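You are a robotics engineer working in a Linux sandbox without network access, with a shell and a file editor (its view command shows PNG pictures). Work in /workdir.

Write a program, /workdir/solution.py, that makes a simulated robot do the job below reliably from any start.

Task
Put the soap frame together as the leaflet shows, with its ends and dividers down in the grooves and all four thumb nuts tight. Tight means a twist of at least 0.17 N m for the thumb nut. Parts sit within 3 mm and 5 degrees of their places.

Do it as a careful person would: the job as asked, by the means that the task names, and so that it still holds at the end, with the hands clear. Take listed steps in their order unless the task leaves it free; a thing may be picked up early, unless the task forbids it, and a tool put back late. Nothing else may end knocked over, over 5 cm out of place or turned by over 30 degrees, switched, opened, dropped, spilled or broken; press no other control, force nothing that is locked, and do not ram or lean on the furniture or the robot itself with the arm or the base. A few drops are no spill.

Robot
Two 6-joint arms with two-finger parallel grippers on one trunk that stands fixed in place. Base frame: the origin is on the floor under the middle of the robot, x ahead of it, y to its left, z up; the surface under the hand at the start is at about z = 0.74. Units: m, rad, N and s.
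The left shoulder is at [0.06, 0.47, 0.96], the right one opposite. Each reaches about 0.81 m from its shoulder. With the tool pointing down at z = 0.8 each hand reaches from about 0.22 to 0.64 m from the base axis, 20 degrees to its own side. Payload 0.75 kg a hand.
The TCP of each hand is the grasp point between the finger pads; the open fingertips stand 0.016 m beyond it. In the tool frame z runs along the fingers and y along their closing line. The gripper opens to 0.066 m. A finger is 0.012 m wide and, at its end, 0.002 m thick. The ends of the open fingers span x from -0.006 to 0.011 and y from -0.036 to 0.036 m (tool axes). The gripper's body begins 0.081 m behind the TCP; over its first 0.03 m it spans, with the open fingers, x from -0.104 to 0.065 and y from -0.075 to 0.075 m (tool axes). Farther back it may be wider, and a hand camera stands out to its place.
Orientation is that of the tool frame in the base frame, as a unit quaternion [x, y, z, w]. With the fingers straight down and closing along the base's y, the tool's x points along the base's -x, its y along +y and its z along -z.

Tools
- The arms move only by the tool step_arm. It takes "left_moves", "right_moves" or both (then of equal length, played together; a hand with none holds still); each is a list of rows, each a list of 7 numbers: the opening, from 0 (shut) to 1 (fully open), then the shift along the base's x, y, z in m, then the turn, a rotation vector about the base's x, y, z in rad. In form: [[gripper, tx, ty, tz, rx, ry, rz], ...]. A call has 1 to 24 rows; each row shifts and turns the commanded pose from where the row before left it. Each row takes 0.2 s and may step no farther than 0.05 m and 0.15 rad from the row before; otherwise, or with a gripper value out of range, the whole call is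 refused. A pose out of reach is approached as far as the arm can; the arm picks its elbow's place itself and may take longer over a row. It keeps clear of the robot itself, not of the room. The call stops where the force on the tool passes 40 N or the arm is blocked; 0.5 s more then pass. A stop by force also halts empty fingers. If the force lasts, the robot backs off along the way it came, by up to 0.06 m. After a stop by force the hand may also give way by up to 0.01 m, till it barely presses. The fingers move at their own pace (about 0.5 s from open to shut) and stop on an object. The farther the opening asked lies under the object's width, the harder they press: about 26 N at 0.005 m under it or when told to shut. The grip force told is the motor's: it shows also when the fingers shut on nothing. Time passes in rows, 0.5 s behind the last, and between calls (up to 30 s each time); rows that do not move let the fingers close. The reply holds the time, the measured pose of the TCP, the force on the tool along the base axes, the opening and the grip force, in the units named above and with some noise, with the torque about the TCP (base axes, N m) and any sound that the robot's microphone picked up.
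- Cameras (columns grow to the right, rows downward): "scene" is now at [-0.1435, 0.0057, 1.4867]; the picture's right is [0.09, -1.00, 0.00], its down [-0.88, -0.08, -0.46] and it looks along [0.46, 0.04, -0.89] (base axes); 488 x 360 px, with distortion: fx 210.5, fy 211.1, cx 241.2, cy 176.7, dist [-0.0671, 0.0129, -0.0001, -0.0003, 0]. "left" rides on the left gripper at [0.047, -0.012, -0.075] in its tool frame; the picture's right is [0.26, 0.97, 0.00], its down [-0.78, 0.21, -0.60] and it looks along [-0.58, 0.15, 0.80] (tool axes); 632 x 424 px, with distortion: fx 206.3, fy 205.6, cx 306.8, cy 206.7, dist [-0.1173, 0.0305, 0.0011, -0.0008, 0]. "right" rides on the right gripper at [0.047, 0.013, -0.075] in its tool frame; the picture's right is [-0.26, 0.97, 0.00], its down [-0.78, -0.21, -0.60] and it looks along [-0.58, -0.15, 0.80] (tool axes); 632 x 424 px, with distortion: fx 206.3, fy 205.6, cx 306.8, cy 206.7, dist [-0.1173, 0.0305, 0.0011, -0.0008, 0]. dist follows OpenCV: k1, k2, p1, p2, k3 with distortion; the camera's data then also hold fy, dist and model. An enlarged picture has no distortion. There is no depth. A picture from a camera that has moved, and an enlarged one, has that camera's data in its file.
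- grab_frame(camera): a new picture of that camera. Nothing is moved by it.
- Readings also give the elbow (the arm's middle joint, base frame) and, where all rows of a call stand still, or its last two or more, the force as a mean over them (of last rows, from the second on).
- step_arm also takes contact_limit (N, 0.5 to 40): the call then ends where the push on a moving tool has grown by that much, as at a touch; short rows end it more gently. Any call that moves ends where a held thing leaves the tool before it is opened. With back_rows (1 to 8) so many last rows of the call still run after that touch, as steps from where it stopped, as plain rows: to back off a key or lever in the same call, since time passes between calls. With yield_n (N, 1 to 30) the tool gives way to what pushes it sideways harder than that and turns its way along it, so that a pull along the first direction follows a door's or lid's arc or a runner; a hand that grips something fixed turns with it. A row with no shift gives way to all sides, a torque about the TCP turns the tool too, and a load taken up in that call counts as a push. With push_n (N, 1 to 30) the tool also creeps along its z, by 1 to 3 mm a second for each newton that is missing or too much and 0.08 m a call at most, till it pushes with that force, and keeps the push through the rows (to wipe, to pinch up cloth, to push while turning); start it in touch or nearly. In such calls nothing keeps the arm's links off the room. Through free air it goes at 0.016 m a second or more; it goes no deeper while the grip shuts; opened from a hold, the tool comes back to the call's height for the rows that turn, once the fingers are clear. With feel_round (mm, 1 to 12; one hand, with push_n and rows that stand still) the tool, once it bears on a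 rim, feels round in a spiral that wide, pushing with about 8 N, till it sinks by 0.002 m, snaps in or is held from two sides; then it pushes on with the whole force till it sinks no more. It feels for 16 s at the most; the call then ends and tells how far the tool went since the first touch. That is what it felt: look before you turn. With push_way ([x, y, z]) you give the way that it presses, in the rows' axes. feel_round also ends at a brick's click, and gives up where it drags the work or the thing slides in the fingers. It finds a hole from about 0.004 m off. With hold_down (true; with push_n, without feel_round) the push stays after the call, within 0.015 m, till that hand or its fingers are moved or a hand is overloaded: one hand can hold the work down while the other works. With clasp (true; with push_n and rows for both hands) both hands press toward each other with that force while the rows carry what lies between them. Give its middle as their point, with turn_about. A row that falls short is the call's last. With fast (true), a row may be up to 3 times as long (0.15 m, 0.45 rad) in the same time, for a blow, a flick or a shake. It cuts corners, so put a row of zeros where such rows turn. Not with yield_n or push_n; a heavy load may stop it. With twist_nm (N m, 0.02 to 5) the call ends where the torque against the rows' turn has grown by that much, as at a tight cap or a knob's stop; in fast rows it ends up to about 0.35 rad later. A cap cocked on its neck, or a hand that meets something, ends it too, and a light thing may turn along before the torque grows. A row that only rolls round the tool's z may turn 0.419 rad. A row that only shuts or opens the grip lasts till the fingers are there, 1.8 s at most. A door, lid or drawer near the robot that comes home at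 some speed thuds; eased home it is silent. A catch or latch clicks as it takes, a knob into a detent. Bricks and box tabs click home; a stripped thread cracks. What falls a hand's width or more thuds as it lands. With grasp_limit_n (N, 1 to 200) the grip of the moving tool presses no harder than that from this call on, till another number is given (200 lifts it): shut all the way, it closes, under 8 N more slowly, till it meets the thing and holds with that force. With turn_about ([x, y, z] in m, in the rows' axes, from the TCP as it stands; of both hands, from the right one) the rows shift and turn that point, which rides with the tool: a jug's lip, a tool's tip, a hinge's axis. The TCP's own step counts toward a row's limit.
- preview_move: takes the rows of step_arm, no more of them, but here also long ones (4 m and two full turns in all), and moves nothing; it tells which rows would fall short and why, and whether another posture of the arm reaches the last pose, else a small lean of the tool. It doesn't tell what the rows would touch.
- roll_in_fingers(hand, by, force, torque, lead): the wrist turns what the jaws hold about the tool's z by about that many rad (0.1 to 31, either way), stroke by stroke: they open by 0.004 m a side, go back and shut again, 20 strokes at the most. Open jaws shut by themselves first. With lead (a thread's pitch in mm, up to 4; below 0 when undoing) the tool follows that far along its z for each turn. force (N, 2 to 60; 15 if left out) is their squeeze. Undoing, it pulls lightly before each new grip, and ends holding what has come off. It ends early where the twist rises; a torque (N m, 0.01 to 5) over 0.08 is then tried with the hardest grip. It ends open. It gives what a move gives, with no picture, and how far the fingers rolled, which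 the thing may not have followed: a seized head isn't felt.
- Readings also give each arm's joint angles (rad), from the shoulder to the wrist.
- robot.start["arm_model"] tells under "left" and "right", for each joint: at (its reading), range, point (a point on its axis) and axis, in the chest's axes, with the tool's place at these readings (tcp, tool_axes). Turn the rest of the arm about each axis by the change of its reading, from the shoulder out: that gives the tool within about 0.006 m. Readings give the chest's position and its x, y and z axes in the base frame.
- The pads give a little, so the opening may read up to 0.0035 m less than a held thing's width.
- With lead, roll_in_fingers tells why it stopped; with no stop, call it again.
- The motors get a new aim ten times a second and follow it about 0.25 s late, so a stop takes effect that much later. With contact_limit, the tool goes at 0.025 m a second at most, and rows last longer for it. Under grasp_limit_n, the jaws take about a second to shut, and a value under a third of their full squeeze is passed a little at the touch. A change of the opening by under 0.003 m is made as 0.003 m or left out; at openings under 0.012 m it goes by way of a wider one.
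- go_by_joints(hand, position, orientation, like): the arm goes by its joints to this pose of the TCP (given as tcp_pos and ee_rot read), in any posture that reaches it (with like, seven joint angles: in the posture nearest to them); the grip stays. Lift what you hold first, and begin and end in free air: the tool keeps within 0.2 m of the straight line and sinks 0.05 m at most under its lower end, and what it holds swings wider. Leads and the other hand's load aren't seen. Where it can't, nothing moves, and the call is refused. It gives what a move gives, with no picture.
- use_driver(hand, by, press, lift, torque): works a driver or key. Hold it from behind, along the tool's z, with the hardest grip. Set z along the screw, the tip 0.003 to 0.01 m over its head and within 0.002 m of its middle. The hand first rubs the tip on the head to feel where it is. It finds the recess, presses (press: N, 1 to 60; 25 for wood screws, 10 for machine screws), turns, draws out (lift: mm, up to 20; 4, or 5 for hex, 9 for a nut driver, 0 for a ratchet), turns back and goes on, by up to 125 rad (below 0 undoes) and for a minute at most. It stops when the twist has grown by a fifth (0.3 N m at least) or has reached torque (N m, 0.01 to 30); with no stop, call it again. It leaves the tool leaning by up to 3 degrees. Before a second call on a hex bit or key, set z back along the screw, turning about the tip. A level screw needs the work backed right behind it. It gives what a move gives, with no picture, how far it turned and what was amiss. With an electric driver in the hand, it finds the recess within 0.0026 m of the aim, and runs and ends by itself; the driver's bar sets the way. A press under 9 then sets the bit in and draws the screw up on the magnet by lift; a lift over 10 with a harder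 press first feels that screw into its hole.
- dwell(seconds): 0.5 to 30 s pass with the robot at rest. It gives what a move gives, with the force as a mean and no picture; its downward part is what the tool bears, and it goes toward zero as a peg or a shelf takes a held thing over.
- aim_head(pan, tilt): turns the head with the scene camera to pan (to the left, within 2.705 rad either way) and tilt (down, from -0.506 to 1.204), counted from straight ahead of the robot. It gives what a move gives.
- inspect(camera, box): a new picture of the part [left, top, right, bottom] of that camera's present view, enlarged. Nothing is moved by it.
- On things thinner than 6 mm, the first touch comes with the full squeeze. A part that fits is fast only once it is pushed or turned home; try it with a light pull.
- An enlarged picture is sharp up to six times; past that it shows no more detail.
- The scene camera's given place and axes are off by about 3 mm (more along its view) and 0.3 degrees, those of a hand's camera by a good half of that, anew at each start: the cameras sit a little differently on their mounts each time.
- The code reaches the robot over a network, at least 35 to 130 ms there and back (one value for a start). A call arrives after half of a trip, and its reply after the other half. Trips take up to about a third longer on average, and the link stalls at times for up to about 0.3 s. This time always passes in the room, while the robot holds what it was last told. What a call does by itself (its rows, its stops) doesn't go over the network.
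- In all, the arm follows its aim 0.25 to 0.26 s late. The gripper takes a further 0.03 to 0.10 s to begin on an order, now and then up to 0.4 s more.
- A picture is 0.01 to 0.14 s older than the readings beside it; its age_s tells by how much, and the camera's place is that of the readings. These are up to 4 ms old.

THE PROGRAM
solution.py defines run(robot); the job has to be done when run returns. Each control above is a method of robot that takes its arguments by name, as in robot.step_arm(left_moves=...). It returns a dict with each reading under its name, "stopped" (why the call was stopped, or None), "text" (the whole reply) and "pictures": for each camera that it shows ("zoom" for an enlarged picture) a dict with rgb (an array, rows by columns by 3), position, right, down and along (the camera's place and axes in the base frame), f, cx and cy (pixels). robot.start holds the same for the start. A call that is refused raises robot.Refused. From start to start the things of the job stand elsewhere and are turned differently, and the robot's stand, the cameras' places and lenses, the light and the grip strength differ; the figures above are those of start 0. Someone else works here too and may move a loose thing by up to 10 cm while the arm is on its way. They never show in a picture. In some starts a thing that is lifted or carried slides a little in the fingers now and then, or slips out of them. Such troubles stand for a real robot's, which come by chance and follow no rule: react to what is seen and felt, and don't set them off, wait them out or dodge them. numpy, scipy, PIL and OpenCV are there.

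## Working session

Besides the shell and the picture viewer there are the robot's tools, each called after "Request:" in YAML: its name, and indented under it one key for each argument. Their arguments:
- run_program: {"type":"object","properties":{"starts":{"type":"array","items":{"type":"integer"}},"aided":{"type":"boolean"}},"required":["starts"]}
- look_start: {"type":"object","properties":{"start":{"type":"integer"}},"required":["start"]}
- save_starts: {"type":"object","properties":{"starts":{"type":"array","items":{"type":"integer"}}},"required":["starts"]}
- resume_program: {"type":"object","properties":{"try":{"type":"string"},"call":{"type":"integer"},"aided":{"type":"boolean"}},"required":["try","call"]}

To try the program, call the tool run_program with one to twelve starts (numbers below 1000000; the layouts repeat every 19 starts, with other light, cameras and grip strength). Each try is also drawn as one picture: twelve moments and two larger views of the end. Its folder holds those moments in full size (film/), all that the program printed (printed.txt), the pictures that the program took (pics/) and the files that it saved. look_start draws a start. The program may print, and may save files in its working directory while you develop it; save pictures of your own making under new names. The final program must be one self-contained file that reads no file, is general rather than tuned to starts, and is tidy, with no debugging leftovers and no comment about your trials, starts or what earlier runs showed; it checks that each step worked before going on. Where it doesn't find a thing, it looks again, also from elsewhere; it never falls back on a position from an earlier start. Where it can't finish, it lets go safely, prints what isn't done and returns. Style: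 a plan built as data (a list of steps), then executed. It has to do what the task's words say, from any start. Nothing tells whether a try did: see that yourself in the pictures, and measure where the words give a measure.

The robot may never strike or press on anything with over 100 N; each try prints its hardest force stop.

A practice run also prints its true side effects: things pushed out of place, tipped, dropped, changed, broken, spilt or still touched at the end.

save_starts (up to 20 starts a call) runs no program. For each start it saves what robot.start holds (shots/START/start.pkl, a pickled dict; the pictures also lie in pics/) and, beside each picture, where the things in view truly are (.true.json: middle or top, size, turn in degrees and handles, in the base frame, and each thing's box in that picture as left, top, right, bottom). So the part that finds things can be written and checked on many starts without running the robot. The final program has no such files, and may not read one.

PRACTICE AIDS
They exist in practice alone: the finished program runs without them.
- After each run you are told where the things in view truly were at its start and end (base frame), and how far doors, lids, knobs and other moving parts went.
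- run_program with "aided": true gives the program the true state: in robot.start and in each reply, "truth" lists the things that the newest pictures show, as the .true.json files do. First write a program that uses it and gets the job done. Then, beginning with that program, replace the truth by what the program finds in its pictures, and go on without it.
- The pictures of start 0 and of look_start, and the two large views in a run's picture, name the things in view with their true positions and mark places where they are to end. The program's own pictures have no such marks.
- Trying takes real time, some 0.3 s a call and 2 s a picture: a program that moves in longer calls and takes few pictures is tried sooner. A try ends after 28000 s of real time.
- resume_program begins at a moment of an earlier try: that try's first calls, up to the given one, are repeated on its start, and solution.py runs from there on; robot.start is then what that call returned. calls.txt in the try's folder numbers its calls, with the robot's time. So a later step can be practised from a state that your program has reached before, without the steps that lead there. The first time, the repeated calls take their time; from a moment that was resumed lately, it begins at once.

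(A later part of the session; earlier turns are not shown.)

```bash
cd /workdir && sed -n 1,560p solution.py
```

```text
"""Assemble the soap frame: two sides, two ends, three dividers, four thumb nuts.

The arms are soft and their readings are some degrees off, so every part and both
hands are located by fitting edge models of the kit to the camera pictures.  The
job itself is the list PLAN at the end of this file.
"""
import collections
import contextlib
import functools
import itertools

import cv2
import numpy as np
from scipy.spatial import ConvexHull
from scipy.spatial.transform import Rotation
from scipy.stats.qmc import Halton

# ---------------------------------------------------------------- rigid motions

MM = 0.001
DEG = np.pi / 180
X, Y, Z = np.eye(3)
HALF_TURN = np.diag([-1.0, -1.0, 1.0, 1.0])
norm = np.linalg.norm


def unit(v):
    return v / norm(v, axis=-1, keepdims=True)


def wrap(angle, period=2 * np.pi):
    return (angle + period / 2) % period - period / 2


def rot(vector):
    return cv2.Rodrigues(np.asarray(vector, float))[0]


def rotvec(matrix):
    return Rotation.from_matrix(matrix).as_rotvec()


def pose(position=(0, 0, 0), rotation=None):
    t = np.eye(4)
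    t[:3, 3] = position
    if rotation is not None:
        t[:3, :3] = rotation
    return t


def level(position, yaw):
    return pose(position, rot(Z * yaw))


def yaw_of(t):
    return np.arctan2(t[1, 0], t[0, 0])


def inv(t):
    return pose(-t[:3, :3].T @ t[:3, 3], t[:3, :3].T)


def carry(t, points):
    return np.asarray(points, float) @ t[:3, :3].T + t[:3, 3]


def shifted(t, shift):
    return pose(shift) @ t


def nudged(t, step):
    """The pose moved by a shift and a turn that are given in its own axes."""
    return t @ pose(step[:3], rot(step[3:]))


def offset(a, b):
    """The step for which nudged(a, step) is b."""
    d = inv(a) @ b
    return np.r_[d[:3, 3], rotvec(d[:3, :3])]


def gap(a, b):
    """Shift and turn from pose a to pose b, in the base's axes."""
    return np.r_[b[:3, 3] - a[:3, 3], rotvec(b[:3, :3] @ a[:3, :3].T)]


def displaced(t, step):
    """The pose b for which gap(t, b) is the step."""
    return pose(t[:3, 3] + step[:3], rot(step[3:]) @ t[:3, :3])


def spread(shift, turn):
    """Six standard deviations, from millimetres and degrees."""
    return np.r_[np.ones(3) * shift * MM, np.ones(3) * turn * DEG]


def sliding(at, shift, turn):
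    """The spread of a thing at this pose that can only slide and turn on a level surface."""
    return (spread([shift, shift, 0], [0, 0, turn]).reshape(2, 3) @ at[:3, :3] ** 2).ravel()


def slides(shift, shift_pitch, degrees, degree_pitch):
    """A grid of steps on a level surface, the least first."""
    shifts = np.arange(-shift, shift + MM, shift_pitch)
    steps = itertools.product(shifts, shifts, [0], [0], [0], np.arange(-degrees, degrees + 1, degree_pitch) * DEG)
    return sorted(map(np.array, steps), key=lambda step: norm(step * (1, 1, 0, 0, 0, 0.15)))


# ---------------------------------------------------------------- the kit

TABLE_Z = 0.740
BOARD = np.array([0.84, 0.34, 0.009])
BOARD_Z = TABLE_Z + BOARD[2]
BASE, BASE_ROUNDING = np.array([0.27, 0.13, 0.02]), 0.002
STUD_X, STUD_Y, STUD_R, SHANK_TOP, STUD_TOP = 0.117, 0.044, 0.003, 0.076, 0.093
SIDE_LENGTH, SIDE_THICK, WALL = 0.26, 0.018, 0.06
HOLE_R, GROOVE_DEPTH, GROOVE_PLAY = 0.0038, 0.005, 0.0016
PLATE_WIDTH, PLATE_ROUNDING = 0.078, 0.001
THICK = {"side": SIDE_THICK, "end": 0.009, "divider": 0.004, "nut": 0.024}
GROOVES = {"end": (-0.094, 0.094), "divider": (-0.046, 0.0, 0.046)}
RACK = [(kind, 0.185 + 0.046 * i, -0.08) for i, kind in enumerate(["end"] * 2 + ["divider"] * 3)]
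RAIL = np.array([0.006, 0.06, 0.014])
LEAFLET, LEAFLET_SLOPE = np.array([0.42, 0.193, 0.265]), 60 * DEG
FULL_OPENING, PAD = 0.066, np.array([0.0035, 0, 0.008])
NUT_R, KNURL_R, NUT_TOP, COLLAR_R, COLLAR_TOP, BORE_R = 0.01185, 0.0124, 0.016, 0.0078, 0.0052, 0.0041
THREAD_START, PITCH = 0.0062, 0.001

# Each material's kind of tint, and its usual colour on faces that look up and on the others.
ANY, DARK, LIGHT, WOOD, TEAL, BRASS = range(6)
COLOURS = {
    "table": (LIGHT, (185, 188, 185), (185, 188, 185)),
    "board": (DARK, (92, 106, 104), (75, 65, 48)),
    "white": (LIGHT, (215, 215, 210), (120, 121, 115)),
    "wood": (WOOD, (208, 168, 115), (120, 92, 52)),
    "rail": (WOOD, (130, 105, 72), (70, 56, 36)),
    "teal": (TEAL, (58, 170, 162), (22, 85, 78)),
    "brass": (BRASS, (200, 170, 70), (105, 85, 28)),
    "steel": (ANY, (170, 170, 168), (135, 135, 132)),
    "hole": (ANY, (50, 35, 18), (50, 35, 18)),
    "paper": (ANY, (200, 200, 198), (200, 200, 198)),
    "ink": (ANY, (110, 110, 108), (110, 110, 108)),
    "finger": (ANY, (35, 35, 35), (35, 35, 35)),
    "robot": (ANY, (35, 35, 35), (35, 35, 35)),
}
MATERIALS = list(COLOURS)
TINTS = np.array([tint for tint, *_ in COLOURS.values()])
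PALETTE = np.array([colours for _, *colours in COLOURS.values()], float).reshape(-1, 3)


class Shape:
    """Convex solids, the main one first, which hide and colour things, and the edges to look for."""

    def __init__(self):
        self.solids, self.edges, self.rings, self.rods, self.fillets = [], [], [], [], []
        self.corners, self.wire = np.zeros((2, 0, 3))

    def solid(self, material, points):
        hull = ConvexHull(np.array(points, float))
        points, planes = hull.points[hull.vertices], np.unique(hull.equations.round(7), axis=0)
        middle = (points.min(0) + points.max(0)) / 2
        self.solids.append((planes, middle, norm(points - middle, axis=1).max(), MATERIALS.index(material)))
        if len(self.solids) == 1:
            cloud = middle + (Halton(3, seed=0).random(100) - 0.5) * np.ptp(points, axis=0)
            self.bulk, self.tint = cloud[(cloud @ planes[:, :3].T + planes[:, 3]).max(1) < 0], COLOURS[material][0]
        self.corners = np.vstack([self.corners, points])
        self.low, self.high = self.corners.min(0), self.corners.max(0)
        self.middle, self.radius = (self.low + self.high) / 2, norm(self.high - self.low) / 2
        wire = [self.wire]
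        for face, plane, neighbours in zip(hull.simplices, hull.equations, hull.neighbors):
            for k in np.flatnonzero(hull.equations[neighbours, :3] @ plane[:3] < 0.999):
                a, b = hull.points[np.delete(face, k)]
                wire.append(np.linspace(a, b, min(int(norm(b - a) / 0.005) + 2, 50)))
        wire = np.vstack(wire)
        self.wire = wire[np.unique((wire / 0.002).round(), axis=0, return_index=True)[1]]
        return self

    def distance(self, points, most):
        """How near the points come, at least; `most` if they all stay farther off."""
        points = points[((points > self.low - most) & (points < self.high + most)).all(1)]
        for planes, *_ in self.solids if len(points) else ():
            most = min(most, (planes[:, :3] @ points.T + planes[:, 3:]).max(0).min())
        return most

    def box(self, material, low, high):
        return self.solid(material, list(itertools.product(*zip(low, high))))

    def outline(self, polygon, low, high):
        for a, b in zip(polygon, polygon[1:] + polygon[:1]):
            self.edges += [((*a, low), (*b, low)), ((*a, high), (*b, high)), ((*a, low), (*a, high))]
        return self

    def block(self, material, low, high):
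        polygon = [(low[0], low[1]), (high[0], low[1]), (high[0], high[1]), (low[0], high[1])]
        return self.box(material, low, high).outline(polygon, low[2], high[2])

    def rounded_block(self, material, low, high, radius):
        core = np.array(list(itertools.product(*zip(low + radius, high - radius))))
        fan = [rot(axis * k * np.pi / 6) @ np.roll(axis, 1) for axis in (X, Y, Z) for k in range(12)]
        for a, b in itertools.combinations(core, 2):
            if np.count_nonzero(a != b) == 1:
                self.fillets.append((a, b, radius, unit(np.sign(a - (low + high) / 2) * (a == b))))
        return self.solid(material, [corner + radius * way for corner in core for way in fan])

    def lathed(self, material, x, y, profile):
        """A solid round a vertical axis; its profile is a list of heights and radii."""
        angles = np.arange(24) * np.pi / 12
        return self.solid(material, [(x + r * np.cos(a), y + r * np.sin(a), z) for a in angles for z, r in profile])

    def cylinder(self, material, x, y, radius, low, high, rings=(), flanks=True):
        self.rings += [(x, y, z, radius) for z in rings]
        if flanks:
            self.rods.append((x, y, low, high, radius))
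        return self.lathed(material, x, y, [(low, radius), (high, radius)])

    def samples(self, eye, pitch):
        """For each edge: points on it, `pitch` radians apart as seen from eye, and their tangents."""
        segments = list(self.edges)
        for x, y, low, high, radius in self.rods:
            across = radius * unit(np.array([eye[1] - y, x - eye[0]]))
            for dx, dy in (across, -across):
                segments.append(((x + dx, y + dy, low), (x + dx, y + dy, high)))
        for a, b, radius, crease in self.fillets:
            grazing = unit(np.cross(b - a, eye - a))
            cosine = grazing @ crease
            out = radius * (grazing * np.sign(cosine) if abs(cosine) > 0.7 else crease)
            segments.append((a + out, b + out))
        for a, b in np.array(segments, float).reshape(-1, 2, 3):
            nearest = a + (b - a) * np.clip((eye - a) @ (b - a) / norm(b - a) ** 2, 0, 1)
            pitches = norm(np.cross(b - a, nearest - eye)) / norm(nearest - eye) ** 2 / pitch
            n = int(min(pitches + 1.5, 3 * pitches, 200))
            yield a + np.outer((np.arange(n) + 0.5) / max(n, 1), b - a), np.tile(unit(b - a), (n, 1))
        for x, y, z, radius in self.rings:
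            n = int(np.clip(12 * radius / norm(eye - (x, y, z)) / pitch, 6, 48))
            angles = np.arange(n) * 2 * np.pi / n
            out = np.c_[np.cos(angles), np.sin(angles), np.zeros(n)]
            yield (x, y, z) + radius * out, np.cross(Z, out)


def rack_shape():
    shape = Shape()
    for kind, x, y in RACK:
        for sign in (-1, 1):
            foot = np.array([x + sign * (THICK[kind] + GROOVE_PLAY + RAIL[0]) / 2, y, 0])
            shape.block("rail", foot - RAIL * (0.5, 0.5, 0), foot + RAIL * (0.5, 0.5, 1))
    return shape


def base_shape():
    shape = Shape().rounded_block("white", BASE * (-0.5, -0.5, 0), BASE * (0.5, 0.5, 1), BASE_ROUNDING)
    for x, y in itertools.product((-STUD_X, STUD_X), (-STUD_Y, STUD_Y)):
        shape.cylinder("steel", x, y, STUD_R, BASE[2], STUD_TOP)
    return shape


def side_shape():
    """Its length lies along x and its grooves open toward +y."""
    x, y = SIDE_LENGTH / 2, SIDE_THICK / 2
    floor = y - GROOVE_DEPTH
    cuts = sorted(middle + sign * (THICK[kind] + GROOVE_PLAY) / 2
                  for kind in GROOVES for middle in GROOVES[kind] for sign in (-1, 1))
    shape = Shape().box("wood", (-x, -y, 0), (x, floor, WALL))
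    for a, b in np.reshape([-x, *cuts, x], (-1, 2)):
        shape.box("wood", (a, floor, 0), (b, y, WALL))
    polygon = [(x, y), (x, -y), (-x, -y), (-x, y)]
    for a, b in np.reshape(cuts, (-1, 2)):
        polygon += [(a, y), (a, floor), (b, floor), (b, y)]
    for hole in (-STUD_X, STUD_X):
        shape.cylinder("hole", hole, 0, HOLE_R, -2e-5, WALL + 2e-5, rings=(0, WALL), flanks=False)
    return shape.outline(polygon, 0, WALL)


def plate_shape(kind, material):
    """Its width lies along x and its thickness along y."""
    size = np.array([PLATE_WIDTH, THICK[kind], WALL])
    return Shape().rounded_block(material, size * (-0.5, -0.5, 0), size * (0.5, 0.5, 1), PLATE_ROUNDING)


def nut_shape():
    profile = [(COLLAR_TOP, KNURL_R), (NUT_TOP - 0.8 * MM, KNURL_R), (NUT_TOP, NUT_R)]
    shape = Shape().lathed("brass", 0, 0, profile)
    shape.rings += [(0, 0, COLLAR_TOP, KNURL_R), (0, 0, NUT_TOP, NUT_R)]
    shape.rods.append((0, 0, COLLAR_TOP, NUT_TOP - MM, KNURL_R))
    shape.cylinder("brass", 0, 0, COLLAR_R, 0, COLLAR_TOP, rings=(0,))
    return shape.cylinder("hole", 0, 0, BORE_R, -2e-5, NUT_TOP + 2e-5, rings=(0, NUT_TOP), flanks=False)


def leaflet_shape():
    """It stands like a roof with its ridge along x; the face toward -y is ruled into panels."""
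    x, y, z = LEAFLET * (0.5, 0.5, 1)
    gable = (-y, 0), (y, 0), (z / np.tan(LEAFLET_SLOPE) - y, z)
    shape = Shape().solid("paper", [(end, *point) for end in (-x, x) for point in gable])
    face = pose((0, -y, 0), rot(X * LEAFLET_SLOPE))
    columns, rows = np.linspace(-0.201, 0.201, 5), np.linspace(0.011, 0.275, 3)
    lines = [((u, rows[0], 0), (u, rows[-1], 0), X) for u in columns]
    for a, b, across in np.array(lines + [((columns[0], v, 0), (columns[-1], v, 0), Y) for v in rows]):
        borders = [carry(face, (a + side * across, b + side * across)) for side in (-2 * MM, 2 * MM)]
        shape.solid("ink", np.vstack([np.vstack(borders) + lift * Z for lift in (0, MM / 2)])).edges += borders
    return shape


def trunk_shape():
    """The deck and the pedestals that the arms stand on."""
    shape = Shape().box("robot", (-0.2, -0.66, 0.79), (0.193, 0.66, 0.825))
    for y in (-0.47, 0.47):
        shape.cylinder("robot", 0.06, y, 0.11, 0.82, 0.845).cylinder("robot", 0.06, y, 0.075, 0.82, 1.0)
    return shape


def finger_points(sections, width, sign):
    return [(x * MM, sign * (width / 2 + y * MM), z * MM) for z, xs, ys in sections for x in xs for y in ys]


def fingertip_shape():
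    """The ends of the open fingers, with the edges that their own camera sees."""
    shape = Shape()
    for sign in (-1, 1):
        p = finger_points([FINGERTIP, (-6, (-8.6, 13.3), (1.7, 10.5))], FULL_OPENING, sign)
        shape.solid("finger", p).edges += [(p[4], p[0]), (p[0], p[2]), (p[2], p[3]), (p[3], p[7])]
    return shape


@functools.lru_cache(maxsize=None)
def gripper_shape(millimetres, margin=0.0):
    """Fingers, rail, both cameras and wrist of a gripper at this opening, in the tool's axes."""
    shape = Shape()
    for sign, sections in itertools.product((-1, 1), FINGER):
        shape.solid("robot", finger_points(sections, millimetres * MM, sign))
    for low, high in GRIPPER_BOXES * MM:
        shape.box("robot", low - margin, high + margin)
    return shape


# In millimetres and the tool's axes; a finger's cross-section is its z, x span and y span.
FINGERTIP = (16, (-1.2, 8.8), (-0.2, 1.4))
FINGER = [[FINGERTIP, (-45, (-22, 22), (4, 27))],
          [(-35, (-18, 22), (4, 24)), (-50, (-27, 31), (4, 27)), (-73, (-19, 22), (4, 27))]]
GRIPPER_BOXES = np.array([[(-25, -75, -101), (30, 75, -73)], [(30, -25, -94), (65, 25, -68)],
                          [(-113, -23, -137), (-20, 23, -93)], [(-36, -36, -225), (36, 36, -101)]])
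SHAPES = {"board": Shape().block("board", BOARD * (-0.5, -0.5, -1), BOARD * (0.5, 0.5, 0)),
          "rack": rack_shape(), "base": base_shape(), "side": side_shape(), "nut": nut_shape(),
          "end": plate_shape("end", "wood"), "divider": plate_shape("divider", "teal"),
          "leaflet": leaflet_shape(), "trunk": trunk_shape(), "fingertips": fingertip_shape(),
          "table": Shape().box("table", (0, -0.7, TABLE_Z - 0.2), (1.0, 0.9, TABLE_Z)),
          "limb": Shape().box("robot", (-0.03, -0.03, -0.03), (0.03, 0.03, 0.33))}


def clearance(shape, at, bodies, most=0.03):
    """The least gap between a shape at this pose and the bodies; `most` if it is wider."""
    middle, wire = carry(at, shape.middle), carry(at, shape.wire)
    for body in bodies:
        other, there = body.shape, body.pose
        if norm(carry(there, other.middle) - middle) < shape.radius + other.radius + most:
            most = other.distance(carry(inv(there), wire), most)
            most = shape.distance(carry(inv(at) @ there, other.wire), most)
    return most


class Body:
    """Something with a pose, given in its parent's axes or else in the base frame.  A part
    that sits in the frame also has a home, the middle of its play there."""

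    def __init__(self, kind, local=None, parent=None):
        self.kind, self.shape, self.parent = kind, SHAPES.get(kind), parent
        self.local = np.eye(4) if local is None else local
        self.home = None

    @property
    def pose(self):
        return self.local if self.parent is None else self.parent.pose @ self.local

    @pose.setter
    def pose(self, value):
        self.local = value if self.parent is None else inv(self.parent.pose) @ value

    @property
    def place(self):
        return self.pose[:3, 3]

    def attach(self, parent):
        now = self.pose
        self.parent = parent
        self.pose = now

    def rides_on(self, other):
        return self is other or (self.parent is not None and self.parent.rides_on(other))


# ---------------------------------------------------------------- fitting models to pictures

def camera_pose(picture):
    axes = np.c_[picture["right"], picture["down"], picture["along"]]
    return pose(picture["position"], Rotation.from_matrix(axes).as_matrix())


class View:
    """A picture and the camera (a Body) that took it."""

    def __init__(self, picture, camera):
        self.camera = camera
        self.rgb = np.asarray(picture["rgb"], np.float32)
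        self.size = np.array(self.rgb.shape[1::-1])
        self.focal = np.array([picture["f"], picture.get("fy", picture["f"])])
        self.centre = np.array([picture["cx"], picture["cy"]])
        self.dist = np.array(picture.get("dist", np.zeros(5)), float)

    def project(self, points):
        p = carry(inv(self.camera.pose), points)
        x, y = np.moveaxis(p[..., :2] / np.maximum(p[..., 2:], 1e-4), -1, 0)
        k1, k2, p1, p2, k3 = self.dist
        r2 = x * x + y * y
        gain = 1 + r2 * (k1 + r2 * (k2 + r2 * k3))
        bent = np.stack([x * gain + 2 * p1 * x * y + p2 * (r2 + 2 * x * x),
                         y * gain + 2 * p2 * x * y + p1 * (r2 + 2 * y * y)], -1)
        return bent * self.focal + self.centre

    def rays(self, pixels):
        flat = (np.asarray(pixels, float).reshape(-1, 1, 2) - self.centre) / self.focal
        if self.dist.any():
            stop = (cv2.TERM_CRITERIA_COUNT, 20, 0)
            flat = cv2.undistortPointsIter(flat, np.eye(3), self.dist, None, None, stop)
        return unit(np.c_[flat[:, 0], np.ones(len(flat))]) @ self.camera.pose[:3, :3].T

    def shows(self, pixels, border=3):
        return ((pixels > border) & (pixels < self.size - 1 - border)).all(-1)

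    def colours(self, pixels):
        """Colours at an array of rows by columns of pixel positions."""
        return cv2.remap(self.rgb, pixels.astype(np.float32), None, cv2.INTER_LINEAR,
                         borderMode=cv2.BORDER_REPLICATE)


def cast(eye, rays, bodies):
    """Distance to what each ray meets first, and that surface's row in PALETTE."""
    depth, label = np.full(len(rays), 9.0), np.zeros(len(rays), int)
    for body in bodies:
        at = body.pose
        start, ways = carry(inv(at), eye), rays @ at[:3, :3]
        for planes, middle, radius, material in body.shape.solids:
            to = middle - start
            near = np.flatnonzero(to @ to - (ways @ to) ** 2 < radius ** 2)
            if not len(near):
                continue
            slope = ways[near] @ planes[:, :3].T + 1e-12
            t = -(planes[:, :3] @ start + planes[:, 3]) / slope
            entries = np.where(slope < 0, t, -9.0)
            entry = entries.max(1)
            hit = (entry > 0) & (entry < np.where(slope > 0, t, 9.0).min(1)) & (entry < depth[near])
            upward = planes[entries[hit].argmax(1), :3] @ at[2, :3] > 0.7
            depth[near[hit]] = entry[hit]
            label[near[hit]] = 2 * material + ~upward
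    return depth, label


def contrast_filters():
    """For each pair of surfaces, the colour weights that read 1 on a step between them.  The
    robot's outline is only roughly known, so it counts as any grey."""
    filters = np.zeros((len(PALETTE), len(PALETTE), 3))
    for (i, a), (j, b) in itertools.permutations(enumerate(PALETTE), 2):
        scatter = 0.03 * (np.outer(a, a) + np.outer(b, b)) + 400 * np.eye(3)
        scatter += 1e5 * (ROBOT in (i // 2, j // 2))
        weights = np.linalg.solve(scatter, b - a)
        if weights @ (b - a) > 0.7:
            filters[i, j] = weights / (weights @ (b - a))
    return filters


ROBOT, SHINY = MATERIALS.index("robot"), (MATERIALS.index("brass"), MATERIALS.index("hole"))
FILTERS = contrast_filters()


class Edges:
    """The visible edge points of some bodies in one view, and steps in colour near them.

    The points of one edge err together, by as much as their body is `rough`, so each is worth
    the less the longer and nearer that edge is.
    """

    def __init__(self, view, bodies, scenery, pitch, rough):
        self.view, self.bodies = view, bodies
        eye = view.camera.place
        points, tangents, names = [], [], []
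        for i, body in enumerate(bodies):
            at, sparse = body.pose, body.kind in ("board", "rack")
            for p, t in body.shape.samples(carry(inv(at), eye), pitch / view.focal[0] * (1 + sparse)):
                points.append(carry(at, p))
                tangents.append(t @ at[:3, :3].T)
                names.append((i, len(names)))
        self.points = np.vstack(points)
        self.owner, self.edge = np.repeat(names, [len(p) for p in points], axis=0).T
        self.pixels = view.project(self.points)
        along = view.project(self.points + 1e-5 * np.vstack(tangents)) - self.pixels + 1e-12
        self.normals = unit(along)[:, ::-1] * (1, -1)
        self.labels = np.zeros((len(self.points), 2), int)
        self.keep(view.shows(self.pixels))
        if not len(self.points):
            return
        rays = view.rays([self.pixels + k * self.normals for k in (-1.2, 0, 1.2)])
        depth, label = (a.reshape(3, -1) for a in cast(eye, rays, scenery))
        self.labels = label[::2].T
        hidden = depth < norm(self.points - eye, axis=1) - 1.5 * MM
        self.keep(~hidden[1] & ~(hidden & (label // 2 == ROBOT)).any(0) & FILTERS[label[0], label[2]].any(1))
        self.blur = np.take(rough, self.owner) * view.focal[0] / norm(self.points - eye, axis=1)
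        self.worth = 1 / (0.5 + np.bincount(self.edge)[self.edge] / 2 * (0.1 + self.blur ** 2))

    def keep(self, chosen):
        for name in ("points", "owner", "edge", "pixels", "normals", "labels"):
            setattr(self, name, getattr(self, name)[chosen])

    def jacobian(self, frames):
        """How far each point goes across its edge, in pixels, when the frames are nudged."""
        slopes = [self.view.project(self.points + 1e-5 * axis) - self.pixels for axis in (X, Y, Z)]
        pull = np.einsum("anp,np->na", slopes, self.normals) / 1e-5
        blocks = []
        for frame in frames:
            sign = np.array([int(b.rides_on(frame)) for b in self.bodies]) - self.view.camera.rides_on(frame)
            at = frame.pose
            lever = np.cross(self.points - at[:3, 3], pull)
            blocks.append(sign[self.owner, None] * np.c_[pull @ at[:3, :3], lever @ at[:3, :3]])
        return np.hstack(blocks)

    def search(self, reach, count=4):
        """Offsets and weights of the best few steps within `reach` pixels of each point."""
        half = int(reach.max()) + 3
        steps = np.arange(-half, half + 1)
        line = self.pixels[:, None] + steps[:, None] * self.normals[:, None]
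        along = self.normals[:, None, ::-1] * (1, -1)
        profile = sum(self.view.colours(line + k * along) for k in (-1, 0, 1)) / 3
        change = profile[:, 2:] - profile[:, :-2]
        response = np.einsum("nsc,nc->ns", change, FILTERS[tuple(self.labels.T)])
        response = cv2.GaussianBlur(response, (5, 1), 0.8)
        response = np.where(np.isin(self.labels // 2, SHINY).all(1, keepdims=True), abs(response), response)
        before, here, after = response[:, :-2], response[:, 1:-1], response[:, 2:]
        at = steps[2:-2] + 0.5 * (after - before) / np.maximum(2 * here - before - after, 1e-6)
        peak = (here > before) & (here >= after) & (abs(at) <= reach[:, None])
        strength = np.where(peak, np.clip((here - 0.05) / 0.25, 0, 1) + 0.01 * here * (here > 0.05), 0)
        best = np.argsort(-strength, axis=1)[:, :count]
        return np.take_along_axis(at * peak, best, 1), np.take_along_axis(strength, best, 1)


def best_step(jac, offsets, weights, worth, blur, home, starts, span):
    """The step, in standard deviations, that lays most points on steps in colour."""
    n = jac.shape[1]
    x = span * np.random.default_rng(0).normal(size=(starts, n)) * (np.arange(starts) > 0)[:, None]
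    width = span * norm(jac, axis=1)
    for share in ((0.5, 0.35, 0.25, 0.17, 0.11, 0.07, 0.04, 0.02) if starts > 1 else ()) + (0, 0, 0, 0):
        var = (share * width) ** 2 + blur ** 2 + 1.0
        miss = offsets - (x @ jac.T)[:, :, None]
        p = weights * np.exp(-0.5 * miss ** 2 / var[:, None])
        total = p.sum(2)
        trust = worth * total / (total + 0.1) * (blur ** 2 + 1.0) / var
        aim = (p * offsets).sum(2) / (total + 1e-12)
        weighted = trust[:, None, :] * jac.T
        info = weighted @ jac + np.eye(n)
        x = np.linalg.solve(info, weighted @ aim[:, :, None] + home[:, None])[:, :, 0]
    return x[np.argmax(np.log(total + 0.1) @ worth - 0.5 * ((x - home) ** 2).sum(1))]


def roughness(body, loose):
    """How far a body's edges may be off their model when only the `loose` frames are fitted."""
    if body in loose or (body.parent and body.parent.kind == "pads"):
```

```bash
cd /workdir && sed -n 561,1080p solution.py
```

```text
        return 0.12 * MM
    return (0.3 if any(map(body.rides_on, loose)) else 0.7) * MM


class Fit:
    """Moves the frames in `loose`, each within its standard deviations, till the edges of
    `bodies` lie on those in the views.  All of `scenery` may hide them."""

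    def __init__(self, views, bodies, scenery, loose, wide=True):
        frames = list(loose)
        scale = np.concatenate([loose[f] for f in frames]) + 1e-9
        self.before = {f: f.local for f in frames}
        self.tally = {body: np.zeros(2) for body in bodies}
        rough = [roughness(body, loose) for body in bodies]
        rounds = [(1.0, 16, 12), (0.25, 6, 9)] if wide else [(1.0, 2, 9)]
        for share, starts, pitch in rounds + [(0, 1, 7)]:
            sets = [e for e in (Edges(v, bodies, scenery, pitch, rough) for v in views) if len(e.points)]
            if not sets:
                return
            jacs = [e.jacobian(frames) * scale for e in sets]
            found = [e.search(np.clip(2.5 * share * norm(j, axis=1), 0, 90) + 3) for e, j in zip(sets, jacs)]
            jac, (offsets, weights) = np.vstack(jacs), map(np.vstack, zip(*found))
            home = np.concatenate([offset(f.local, self.before[f] if f.home is None else f.home) for f in frames])
            home = np.where(scale > 1e-8, home / scale, 0)
            worth, blur, owner = np.hstack([(e.worth, e.blur, e.owner) for e in sets])
            step = best_step(jac, offsets, weights, worth, blur, home, starts, share)
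            for frame, part in zip(frames, (step * scale).reshape(-1, 6)):
                frame.local = nudged(frame.local, part)
        matched = ((abs(offsets - (jac @ step)[:, None]) < 1.4 + blur[:, None]) & (weights > 0.1)).any(1)
        for i, body in enumerate(bodies):
            self.tally[body] = np.array([matched & (owner == i), owner == i]) @ worth

    def matches(self, *bodies):
        return sum(self.tally[b][0] for b in bodies or self.tally)

    def count(self, *bodies):
        return sum(self.tally[b][1] for b in bodies or self.tally)

    def share(self, *bodies):
        """The part of these bodies' visible edges that the pictures bear out."""
        return self.matches(*bodies) / max(self.count(*bodies), 1)

    def undo(self):
        for frame, local in self.before.items():
            frame.local = local


# ---------------------------------------------------------------- searching pictures for parts

# The ways in which each kind of thing can rest, in degrees about its x axis; None is askew.
LAYS = {"board": (0,), "base": (0,), "side": (0, 90, -90, None), "end": (0, 90, None),
        "divider": (0, 90, None), "nut": (0, 47, 90, 180, None)}
rng = np.random.default_rng(0)


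class Sighting:
    """A view sorted into tints, beside the tints that the known things would show in it."""

    STRIDE = 2

    def __init__(self, view, known):
        self.view = view
        grid = np.stack(np.meshgrid(*(np.arange(0, n, self.STRIDE) for n in view.size)), -1)
        self.rays, self.size = view.rays(grid), grid.shape[:2]
        self.depth, self.due = np.full(self.size, 9.0), np.full(self.size, ANY)
        self.add(known)
        light = np.log(cv2.GaussianBlur(view.rgb, (3, 3), 0.7)[::self.STRIDE, ::self.STRIDE] + 5)
        chroma = -np.diff(light, axis=2)
        plain = np.isin(self.due, (DARK, LIGHT)) & (norm(chroma, axis=2) < 0.3)
        plain[0, 0] = True
        red, yellow = np.moveaxis(chroma - np.median(chroma[plain], axis=0), 2, 0)
        grey = np.where(light[..., 1] > np.percentile(light[plain, 1], 88) - 0.33, LIGHT, DARK)
        tests = [yellow > 0.5 + 0.3 * red, (yellow > 0.17) & (red > 0.1), red < -0.25, red > 0.1]
        self.seen = np.select(tests, [BRASS, WOOD, TEAL, ANY], grey)

    def add(self, bodies):
        depth, label = (a.reshape(self.size) for a in cast(self.view.camera.place, self.rays, bodies))
        self.due = np.where(depth < self.depth, TINTS[label // 2], self.due)
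        self.depth = np.minimum(depth, self.depth)

    def explained(self, tint):
        return cv2.dilate(np.isin(self.due, (ANY, tint)).astype(np.uint8), np.ones((3, 3))) > 0

    def strays(self, tint):
        """Rays to the pixels of this tint that nothing known explains, and the points behind them."""
        chosen = ((self.seen == tint) & ~self.explained(tint)).ravel()
        return self.rays[chosen], (self.view.camera.place + self.rays * self.depth.reshape(-1, 1))[chosen]

    def evidence(self, points, tint):
        """For each point: 1 if it shows the tint, -1 if it shows bare ground; and if it is in view."""
        pixels = self.view.project(points)
        cells = (np.clip(pixels, 0, self.view.size - self.STRIDE) / self.STRIDE).round().astype(int)
        at = cells[..., 1], cells[..., 0]
        otherwise = np.where(np.isin(self.seen, (DARK, LIGHT)), -1.0, -0.3)
        worth = np.where(self.seen == tint, ~self.explained(tint), otherwise)
        in_view = self.view.shows(pixels, 0) & (norm(points - self.view.camera.place, axis=-1) < self.depth[at] + 0.015)
        return worth[at] * in_view, in_view


def agreement(sightings, shape, poses):
    """For each pose, the area over which the pictures show the shape's tint, less the rest of it."""
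    poses = np.reshape(poses, (-1, 4, 4))
    points = shape.bulk @ poses[:, :3, :3].transpose(0, 2, 1) + poses[:, None, :3, 3]
    worth, in_view = np.sum([s.evidence(points, shape.tint) for s in sightings], axis=0)
    sight = np.einsum("ni,nij->nj", unit(poses[:, :3, 3] - sightings[0].view.camera.place), poses[:, :3, :3])
    faces = 1 / np.ptp(shape.bulk, axis=0)
    return (worth / np.maximum(in_view, 1)).mean(1) * (abs(sight) @ faces) / faces.max()


def guesses(sightings, shape, lay, near, climbers=50):
    """A few unlike poses, best first, in which the shape would explain stray colour that is
    seen before the points for which `near` holds."""
    askew = lay is None
    rays, behind = map(np.vstack, zip(*(s.strays(shape.tint) for s in sightings)))
    seeds = np.flatnonzero(near(behind))
    if not len(seeds):
        return []
    centred = pose(-shape.bulk.mean(0))
    pool = []
    for seed in rng.choice(seeds, 10 * climbers):
        a, b, c = rng.uniform(-np.pi, np.pi, 3)
        rotation = rot(Z * a) @ (rot(X * b) @ rot(Y * c) if askew else rot(X * lay * DEG))
        bulk = carry(centred, shape.bulk) @ rotation.T
        point = rng.choice(bulk)
        height = point[2] - bulk[:, 2].min() + askew * rng.uniform(0, WALL)
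        pool.append(pose(behind[seed] + rays[seed] * height / rays[seed, 2] - point, rotation))
    pool = np.array(pool)
    pool = pool[np.argsort(-agreement(sightings, shape, pool @ centred))[:climbers]]
    for size in 0.5 * 0.75 ** np.arange(11):
        trials = np.repeat(pool, 10, axis=0)
        steps = size * rng.normal(size=(len(trials), 6)) * (1, 1, askew, askew, askew, 1)
        steps[::10] = 0
        trials[:, :3, 3] += steps[:, :3] * shape.radius / 2
        trials[:, :3, :3] = Rotation.from_rotvec(steps[:, 3:]).as_matrix() @ trials[:, :3, :3]
        scores = agreement(sightings, shape, trials @ centred).reshape(-1, 10)
        pool = trials.reshape(-1, 10, 4, 4)[np.arange(len(pool)), scores.argmax(1)]
    chosen = []
    for at in pool[np.argsort(-scores.max(1))][:(scores.max(1) > 0.6 * abs(scores.max())).sum()]:
        if all(norm(at[:3, 3] - c[:3, 3]) > 0.2 * shape.radius or abs(abs(at) - abs(c)).max() > 0.2 for c in chosen):
            chosen.append(at)
    return [at @ centred for at in chosen[:5]]


def grounded(shape, at, eye, ground, askew=False):
    """The pose slid along the line of sight to the lowest place that has room for the shape: on
    one of the level surfaces, or, if it lies askew, at any height near its own."""
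    sight, lowest = at[:3, 3] - eye, carry(at, shape.corners)[:, 2].min()
    levels = np.maximum(lowest + np.arange(-20, 20) * MM, TABLE_Z) if askew else (TABLE_Z, BOARD_Z, BOARD_Z + BASE[2])
    poses = (shifted(at, sight / sight[2] * (z - lowest)) for z in levels)
    return next((there for there in poses if clearance(shape, there, ground) > (-MM if askew else -2.5 * MM)), at)


# ---------------------------------------------------------------- the arms

JOINTS = [0, 1, 3, 4, 5, 6]
DOWN = np.diag([-1.0, 1.0, -1.0])
TRUNK_ROOM = 0.162


def angle_about(axis, a, b):
    """The turn about the axis that takes direction a toward direction b."""
    return np.arctan2(axis @ np.cross(a, b), a @ b - (a @ axis) * (b @ axis))


class Chain:
    """Kinematics of one arm: waist, shoulder, elbow and a wrist whose three axes meet."""

    def __init__(self, start, name):
        model = start["arm_model"][name]
        chest = pose(start["chest position"], Rotation.from_matrix(np.transpose(start["chest axes"])).as_matrix())
        self.zero = np.array(model["at"])[JOINTS]
        self.limits = np.array(model["range"])[JOINTS]
        self.points = carry(chest, model["point"])[JOINTS]
        self.axes = unit(np.array(model["axis"])[JOINTS]) @ chest[:3, :3].T
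        self.tool = chest @ pose(model["tcp"], Rotation.from_matrix(np.transpose(model["tool_axes"])).as_matrix())
        self.shoulder, self.elbow, self.wrist = self.points[[1, 2, 4]]
        self.wrist_in_tool = carry(inv(self.tool), self.wrist)
        self.upper, self.fore = norm(self.elbow - self.shoulder), norm(self.wrist - self.elbow)

    def links(self, q):
        moved = [np.eye(4)]
        for axis, point, turn in zip(self.axes, self.points, q - self.zero):
            r = rot(axis * turn)
            moved.append(moved[-1] @ pose(point - r @ point, r))
        return moved[1:]

    def forward(self, q):
        return self.links(q)[-1] @ self.tool

    def spare(self, tool):
        """How much farther the wrist could get from the shoulder at this tool pose."""
        return self.upper + self.fore - norm(carry(tool, self.wrist_in_tool) - self.shoulder)

    def inverse(self, tool):
        a = self.axes
        to = carry(tool, self.wrist_in_tool) - self.shoulder
        waist = angle_about(a[0], self.wrist - self.shoulder, to)
        cosine = (to @ to - self.upper ** 2 - self.fore ** 2) / (2 * self.upper * self.fore)
        bend = angle_about(a[2], self.elbow - self.shoulder, self.wrist - self.elbow)
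        elbow = np.copysign(np.arccos(np.clip(cosine, -1, 1)), bend) - bend
        bent = self.elbow + rot(a[2] * elbow) @ (self.wrist - self.elbow) - self.shoulder
        shoulder = angle_about(a[1], bent, rot(-a[0] * waist) @ to)
        rest = (rot(a[0] * waist) @ rot(a[1] * shoulder) @ rot(a[2] * elbow)).T @ tool[:3, :3] @ self.tool[:3, :3].T
        forearm, fingers = a[3] * np.sign(a[3] @ (self.wrist - self.elbow)), self.tool[:3, 2]
        bend = angle_about(a[4], forearm, fingers)
        pitch = np.copysign(np.arccos(np.clip(forearm @ rest @ fingers, -1, 1)), bend) - bend
        twist = angle_about(a[3], rot(a[4] * pitch) @ fingers, rest @ fingers)
        rest = (rot(a[3] * twist) @ rot(a[4] * pitch)).T @ rest
        roll = angle_about(a[5], self.tool[:3, 0], rest @ self.tool[:3, 0])
        return wrap(self.zero + (waist, shoulder, elbow, twist, pitch, roll))

    def reaches(self, tool, spare=0.012):
        if not spare < self.spare(tool) < 0.45 or norm(carry(tool, self.wrist_in_tool)[:2]) < TRUNK_ROOM:
            return False
        q = self.inverse(tool)
        return q[4] > 0.25 and ((q > self.limits[:, 0] + 0.15) & (q < self.limits[:, 1] - 0.15)).all()

    def effect(self, q, point):
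        """Shift of a point of the tool, and its turn, for each radian of each joint."""
        links = self.links(q)
        point = carry(links[-1] @ self.tool, point)
        axes = np.array([link[:3, :3] @ axis for link, axis in zip(links, self.axes)])
        levers = [point - carry(link, on_axis) for link, on_axis in zip(links, self.points)]
        return np.c_[np.cross(axes, levers), axes].T

    def rolled(self, q):
        """How far the last joint has turned the tool about the tool's z."""
        return q[5] * np.sign(self.axes[5] @ self.tool[:3, 2])

    def bones(self, q):
        """Where shoulder, elbow and wrist are."""
        links = self.links(q)
        return self.shoulder, carry(links[1], self.elbow), carry(links[2], self.wrist)

    def trail(self, q):
        """Command less angle of each joint, as it is drawn down (row 0) or up (row 1)."""
        shoulder, elbow, wrist = self.bones(q)
        weight = carry(self.forward(q), (0, 0, -0.14))
        reach, fore = (weight - (shoulder, elbow))[:, :2] @ unit((wrist - shoulder)[:2])
        sag = np.array([0, -43 * reach, -35 * fore, 0, 4, 0])
        friction = np.array([2.0, 29 * reach, 22 * fore, 2.8, 3.5, 1.5])
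        return np.array([sag - friction, sag + friction]) / 1000


class Hand(Body):
    """One arm.  Its pose is where the tool truly is: the reading plus the error last seen.

    Weight and friction make each joint trail its command.  A joint that is to move is led by
    that much, as learned on the way; one that is to rest is commanded to the middle of its play.
    """

    def __init__(self, link, name):
        super().__init__("hand")
        self.link, self.name = link, name
        start = link.robot.start
        self.chain = Chain(start, name)
        self.side, self.error = np.sign(self.chain.shoulder[1]), np.zeros(6)
        self.limbs = [Body("limb"), Body("limb")]
        self.take_reading(start)
        self.opening = self.width
        self.rejoin()
        self.eye = Eye(link, name, Body("camera", inv(self.read) @ camera_pose(start["pictures"][name]), self))
        self.pads, self.held = Body("pads", pose(PAD), self), None
        self.rest = pose(self.chain.shoulder * (1, 1.28, 1) + (0.19, 0, 0.09), DOWN)

    def take(self, part):
        """Notes that the fingers have shut on the part, which centres it between them."""
        self.pads.local, self.held = pose(PAD), part
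        part.attach(self.pads)
        part.local = shifted(part.local, -Y * carry(part.local, part.shape.middle)[1])

    def drop(self, onto=None):
        """Notes that the part has left the fingers."""
        self.held.attach(onto)
        self.held = None

    @property
    def grasp(self):
        """The tool's pose in the axes of what it holds."""
        return inv(self.held.pose) @ self.pose

    def heading(self, tool):
        to = carry(tool, self.chain.wrist_in_tool) - self.chain.shoulder
        return rot(Z * np.arctan2(to[1], to[0]))

    def with_error(self, tool, sign):
        shift, turn = sign * self.error.reshape(2, 3) @ self.heading(tool).T
        return pose(tool[:3, 3] + shift, rot(turn) @ tool[:3, :3])

    def reading_at(self, tool):
        """What the motors would read with the tool truly at this pose."""
        guess = self.with_error(tool, -1)
        return guess @ inv(self.with_error(guess, 1)) @ tool

    def pose_at(self, q):
        return self.with_error(self.chain.forward(q), 1)

    def joints_at(self, tool):
        return self.chain.inverse(self.reading_at(tool))

    def reaches(self, tool, spare=0.012):
        return self.chain.reaches(self.with_error(tool, -1), spare)

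    def learn_error(self):
        self.error = (gap(self.read, self.pose).reshape(2, 3) @ self.heading(self.read)).ravel()

    def take_reading(self, reply):
        self.read = pose(reply[self.name + "_tcp_pos"], Rotation.from_quat(reply[self.name + "_ee_rot"]).as_matrix())
        self.q = self.chain.inverse(self.read)
        self.pose = self.with_error(self.read, 1)
        self.width, self.twist = reply[self.name + "_width"], reply[self.name + "_wrist_torque"][2]
        self.shape = gripper_shape(round(self.width / MM))
        bones = self.chain.bones(self.q)
        for limb, a, b in zip(self.limbs, bones, bones[1:]):
            across, along = self.heading(self.read)[:, 1], unit(b - a)
            limb.pose = pose(a, np.c_[np.cross(across, along), across, along])

    def rejoin(self):
        """Guesses at a command that the robot has set by itself, and from which the arm has sagged."""
        self.learned, self.guessing = np.zeros((2, 6)), True
        self.aim = self.chain.forward(self.q + 0.68 * self.trail(self.q).mean(0))

    def restate(self):
        """Gives a guessed command outright, in free air, so that it is known exactly."""
        if self.guessing:
            with contextlib.suppress(Setback):
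                self.link.call("go_by_joints", hand=self.name, position=self.aim[:3, 3].tolist(),
                               orientation=Rotation.from_matrix(self.aim[:3, :3]).as_quat().tolist(),
                               like=np.insert(self.q, 2, 0).tolist())
                self.learned, self.guessing = np.zeros((2, 6)), False

    def trail(self, q):
        return self.chain.trail(q) + self.learned

    def send(self, aims, turn_per_row=0.145):
        """Commands these poses in turn, and tells whether the robot took them as they were."""
        rows = []
        for aim in aims:
            step, self.aim = gap(self.aim, aim), aim
            n = int(max(norm(step[:3]) / 0.048, norm(step[3:]) / turn_per_row)) + 1
            rows += [[float(v) for v in (np.clip(self.opening / FULL_OPENING, 0, 1), *step / n)]] * n
        calls, obeyed = [{self.name + "_moves": rows[i:i + 24]} for i in range(0, len(rows), 24)], False
        try:
            obeyed = "out of reach" not in "".join(self.link.call("step_arm", **call)["text"] for call in calls)
        finally:
            if not obeyed:
                self.rejoin()
        return obeyed

    def follow(self, path, free=True):
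        """Draws the joints along the path; `free` says that nothing will be touched."""
        path = np.clip(path, *(self.chain.limits + (0.05, -0.05)).T)
        anchor, way, aims = self.q, np.zeros(6), []
        far = abs(path[-1] - self.q)[:3].max() > 0.15
        if far:
            self.learned[:] = 0.5 * (self.learned + self.learned.mean(0))
        for q in path:
            going = abs(q - anchor) > 0.0004
            way, anchor = np.where(going, np.sign(q - anchor), way), np.where(going, q, anchor)
            down, up = self.trail(q)
            aims.append(self.chain.forward(q + (up + down) / 2 + way * (up - down) / 2))
        obeyed = self.send(aims)
        if free and obeyed:
            short = np.clip(path[-1] - self.q, -0.04, 0.04) * abs(way)
            gain = np.where(abs(short) > 0.006, 0.85, 0.5)
            self.learned += gain * short * np.where([way < 0, way > 0], 1, 0.8 if far else 0.3)
            self.learned[0] = np.minimum(self.learned[0], self.learned[1] + np.ptp(self.chain.trail(self.q), axis=0))

    def line(self, q, goal, pace):
        """Joint angles along the straight line from q to the goal, `pace` metres apart."""
        here = self.chain.forward(q)
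        step = gap(here, self.reading_at(goal))
        n = int(max(norm(step[:3]) / pace, norm(step[3:]) / (4 * pace))) + 1
        return [self.chain.inverse(displaced(here, step * k / n)) for k in range(1, n + 1)]

    def swing(self, q, goal):
        """Joint angles from q to the goal with all joints turning evenly, eased at both ends."""
        turn = self.joints_at(goal) - q
        poses = [self.chain.forward(q + t * turn) for t in np.linspace(0, 1, 5)]
        steps = np.array([gap(a, b) for a, b in zip(poses, poses[1:])])
        n = int(4 * max(norm(steps[:, :3], axis=1).max() / 0.04, norm(steps[:, 3:], axis=1).max() / 0.135)) + 1
        return [q + t * turn for t in (*(np.arange(n) + 0.5) / n, 1)]

    def move(self, goal, pace=0.02, free=True):
        self.follow(self.line(self.q, goal, pace), free)

    def settle(self, goal, slack, point=(0, 0, 0), tries=8, hover=0.0):
        """Creeps on till the tool's `point` is within `slack` (base axes) of where the goal has it.
        With `hover` it stays that much higher, where the shoulder alone will lower it to the goal."""
        tip = pose(point)
        for attempt in range(tries):
            miss, effect = gap(self.pose @ tip, goal @ tip), self.chain.effect(self.q, point)
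            if hover:
                lowering = np.eye(6) - np.outer(effect[:, 1] / effect[2, 1] - np.eye(6)[2], np.eye(6)[2])
                miss, effect = lowering @ miss + hover * np.eye(6)[2], lowering @ effect
            if abs(miss / slack).max() < 1 + 0.1 * attempt:
                return
            self.follow([self.q + easiest_step(effect / slack[:, None], miss / slack)])

    def sink(self, depth, point=(0, 0, 0), free=False):
        """Lowers the tool by the shoulder alone, which leaves its aim undisturbed."""
        turn = -depth / self.chain.effect(self.q, point)[2, 1] * np.eye(6)[1]
        self.follow([self.q + turn / 2, self.q + turn], free=free)

    def roll(self, angle, per_row=0.41):
        """Turns the tool about its own z, which is the way to tighten a nut."""
        turns = np.linspace(0, angle, int(abs(angle) / per_row) + 2)[1:]
        self.send([self.aim @ level((0, 0, 0), turn) for turn in turns], per_row)

    def mean_twist(self):
        twists = [self.twist]
        for _ in range(2):
            self.link.call("dwell", seconds=0.5)
            twists.append(self.twist)
        return np.mean(twists)

    def grip(self, opening):
        self.opening = opening
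        self.send([self.aim])

    def relax(self):
        """Stops pressing on whatever the tool touches."""
        self.follow([self.q], free=False)


def easiest_step(effect, miss):
    """The joint step that best removes the miss; each joint that moves adds some scatter."""
    options = []
    for chosen in itertools.product((0, 1), repeat=6):
        used = effect * chosen
        step = np.linalg.solve(used.T @ used + 100 * np.eye(6), used.T @ miss) * chosen
        options.append((norm(effect @ step - miss) ** 2 + (0.0006 * norm(used)) ** 2 + 1e6 * (not any(chosen)), step))
    return min(options, key=lambda option: option[0])[1]


class Setback(Exception):
    """A step did not go as it should."""


class Link:
    """The robot's calls, with both hands kept up to date from the replies."""

    def __init__(self, robot):
        self.robot = robot
        self.hands = [Hand(self, name) for name in ("left", "right")]


    def call(self, name, **arguments):
        try:
            reply = getattr(self.robot, name)(**arguments)
        except self.robot.Refused as refusal:
            raise Setback(f"{name} was refused: {refusal}") from None
        if "left_tcp_pos" in reply:
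            for hand in self.hands:
                hand.take_reading(reply)
        if reply.get("stopped"):
            raise Setback(f"an arm was stopped: {reply['stopped']}")
        return reply


class Eye:
    """One of the cameras."""

    def __init__(self, link, name, camera):
        self.link, self.name, self.camera = link, name, camera
        self.lens = View(link.robot.start["pictures"][name], camera)

    def wide(self):
        return View(self.link.call("grab_frame", camera=self.name)["pictures"][self.name], self.camera)

    def zoom(self, points, most=6.5):
        """An enlarged view that holds the points."""
        size = self.lens.size
        pixels = np.clip(self.lens.project(np.reshape(points, (-1, 3))), 0, size)
        half = size / 2 * np.clip(1.1 * (np.ptp(pixels, axis=0) / size).max(), 1 / most, 0.6)
        middle = np.clip((pixels.min(0) + pixels.max(0)) / 2, half, size - half)
        box = [int(round(v)) for v in (*(middle - half), *(middle + half))]
        return View(self.link.call("inspect", camera=self.name, box=box)["pictures"]["zoom"], self.camera)


# ---------------------------------------------------------------- what is where

Verdict = collections.namedtuple("Verdict", "merit share pose")
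GROUND = ("table", "board")


class Scene:
    """The things on the table, as far as they have been found."""

    def __init__(self, robot_bodies):
        self.trunk, self.board, self.leaflet, self.base = map(Body, ("trunk", "board", "leaflet", "base"))
        self.robot, self.fixed = robot_bodies, [Body("table"), self.trunk, *robot_bodies]
        self.parts = [Body(kind, level((x, y, 0), np.pi / 2), self.board) for kind, x, y in RACK]
        self.parts += [Body(kind) for kind in 2 * ["side"] + 4 * ["nut"]]
        self.kit = [self.board, Body("rack", parent=self.board), self.base, *self.parts]
        self.seats = {name: Seat(*place, self.base) for name, place in SEATS.items()}
        self.lost = {b for b in (self.leaflet, *self.kit) if b.parent is None}

    def things(self, *but):
        """What has been found of the kit, without `but` and what rides on it."""
        return [b for b in self.kit if not any(map(b.rides_on, (*self.lost, *but)))]

    def scenery(self, *but):
        return self.things(*but) + [b for b in (self.leaflet, *self.fixed) if b not in (*self.lost, *but)]

    def obstacles(self, *but):
        """What stands up from the table and the board, apart from the arms."""
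        return [b for b in self.scenery(*self.robot, *but) if b.kind not in GROUND]

    def loose(self, kind):
        return [b for b in self.things(self.base, *self.robot) if b.kind == kind]

    def board_points(self, pitch):
        grid = itertools.product(np.arange(-0.39, 0.4, pitch), np.arange(-0.145, 0.15, pitch), [0])
        return carry(self.board.pose, list(grid))

    def with_riders(self, body):
        return [body] + [b for b in self.kit if b.parent is body and b not in self.lost]

    def near_board(self, points):
```

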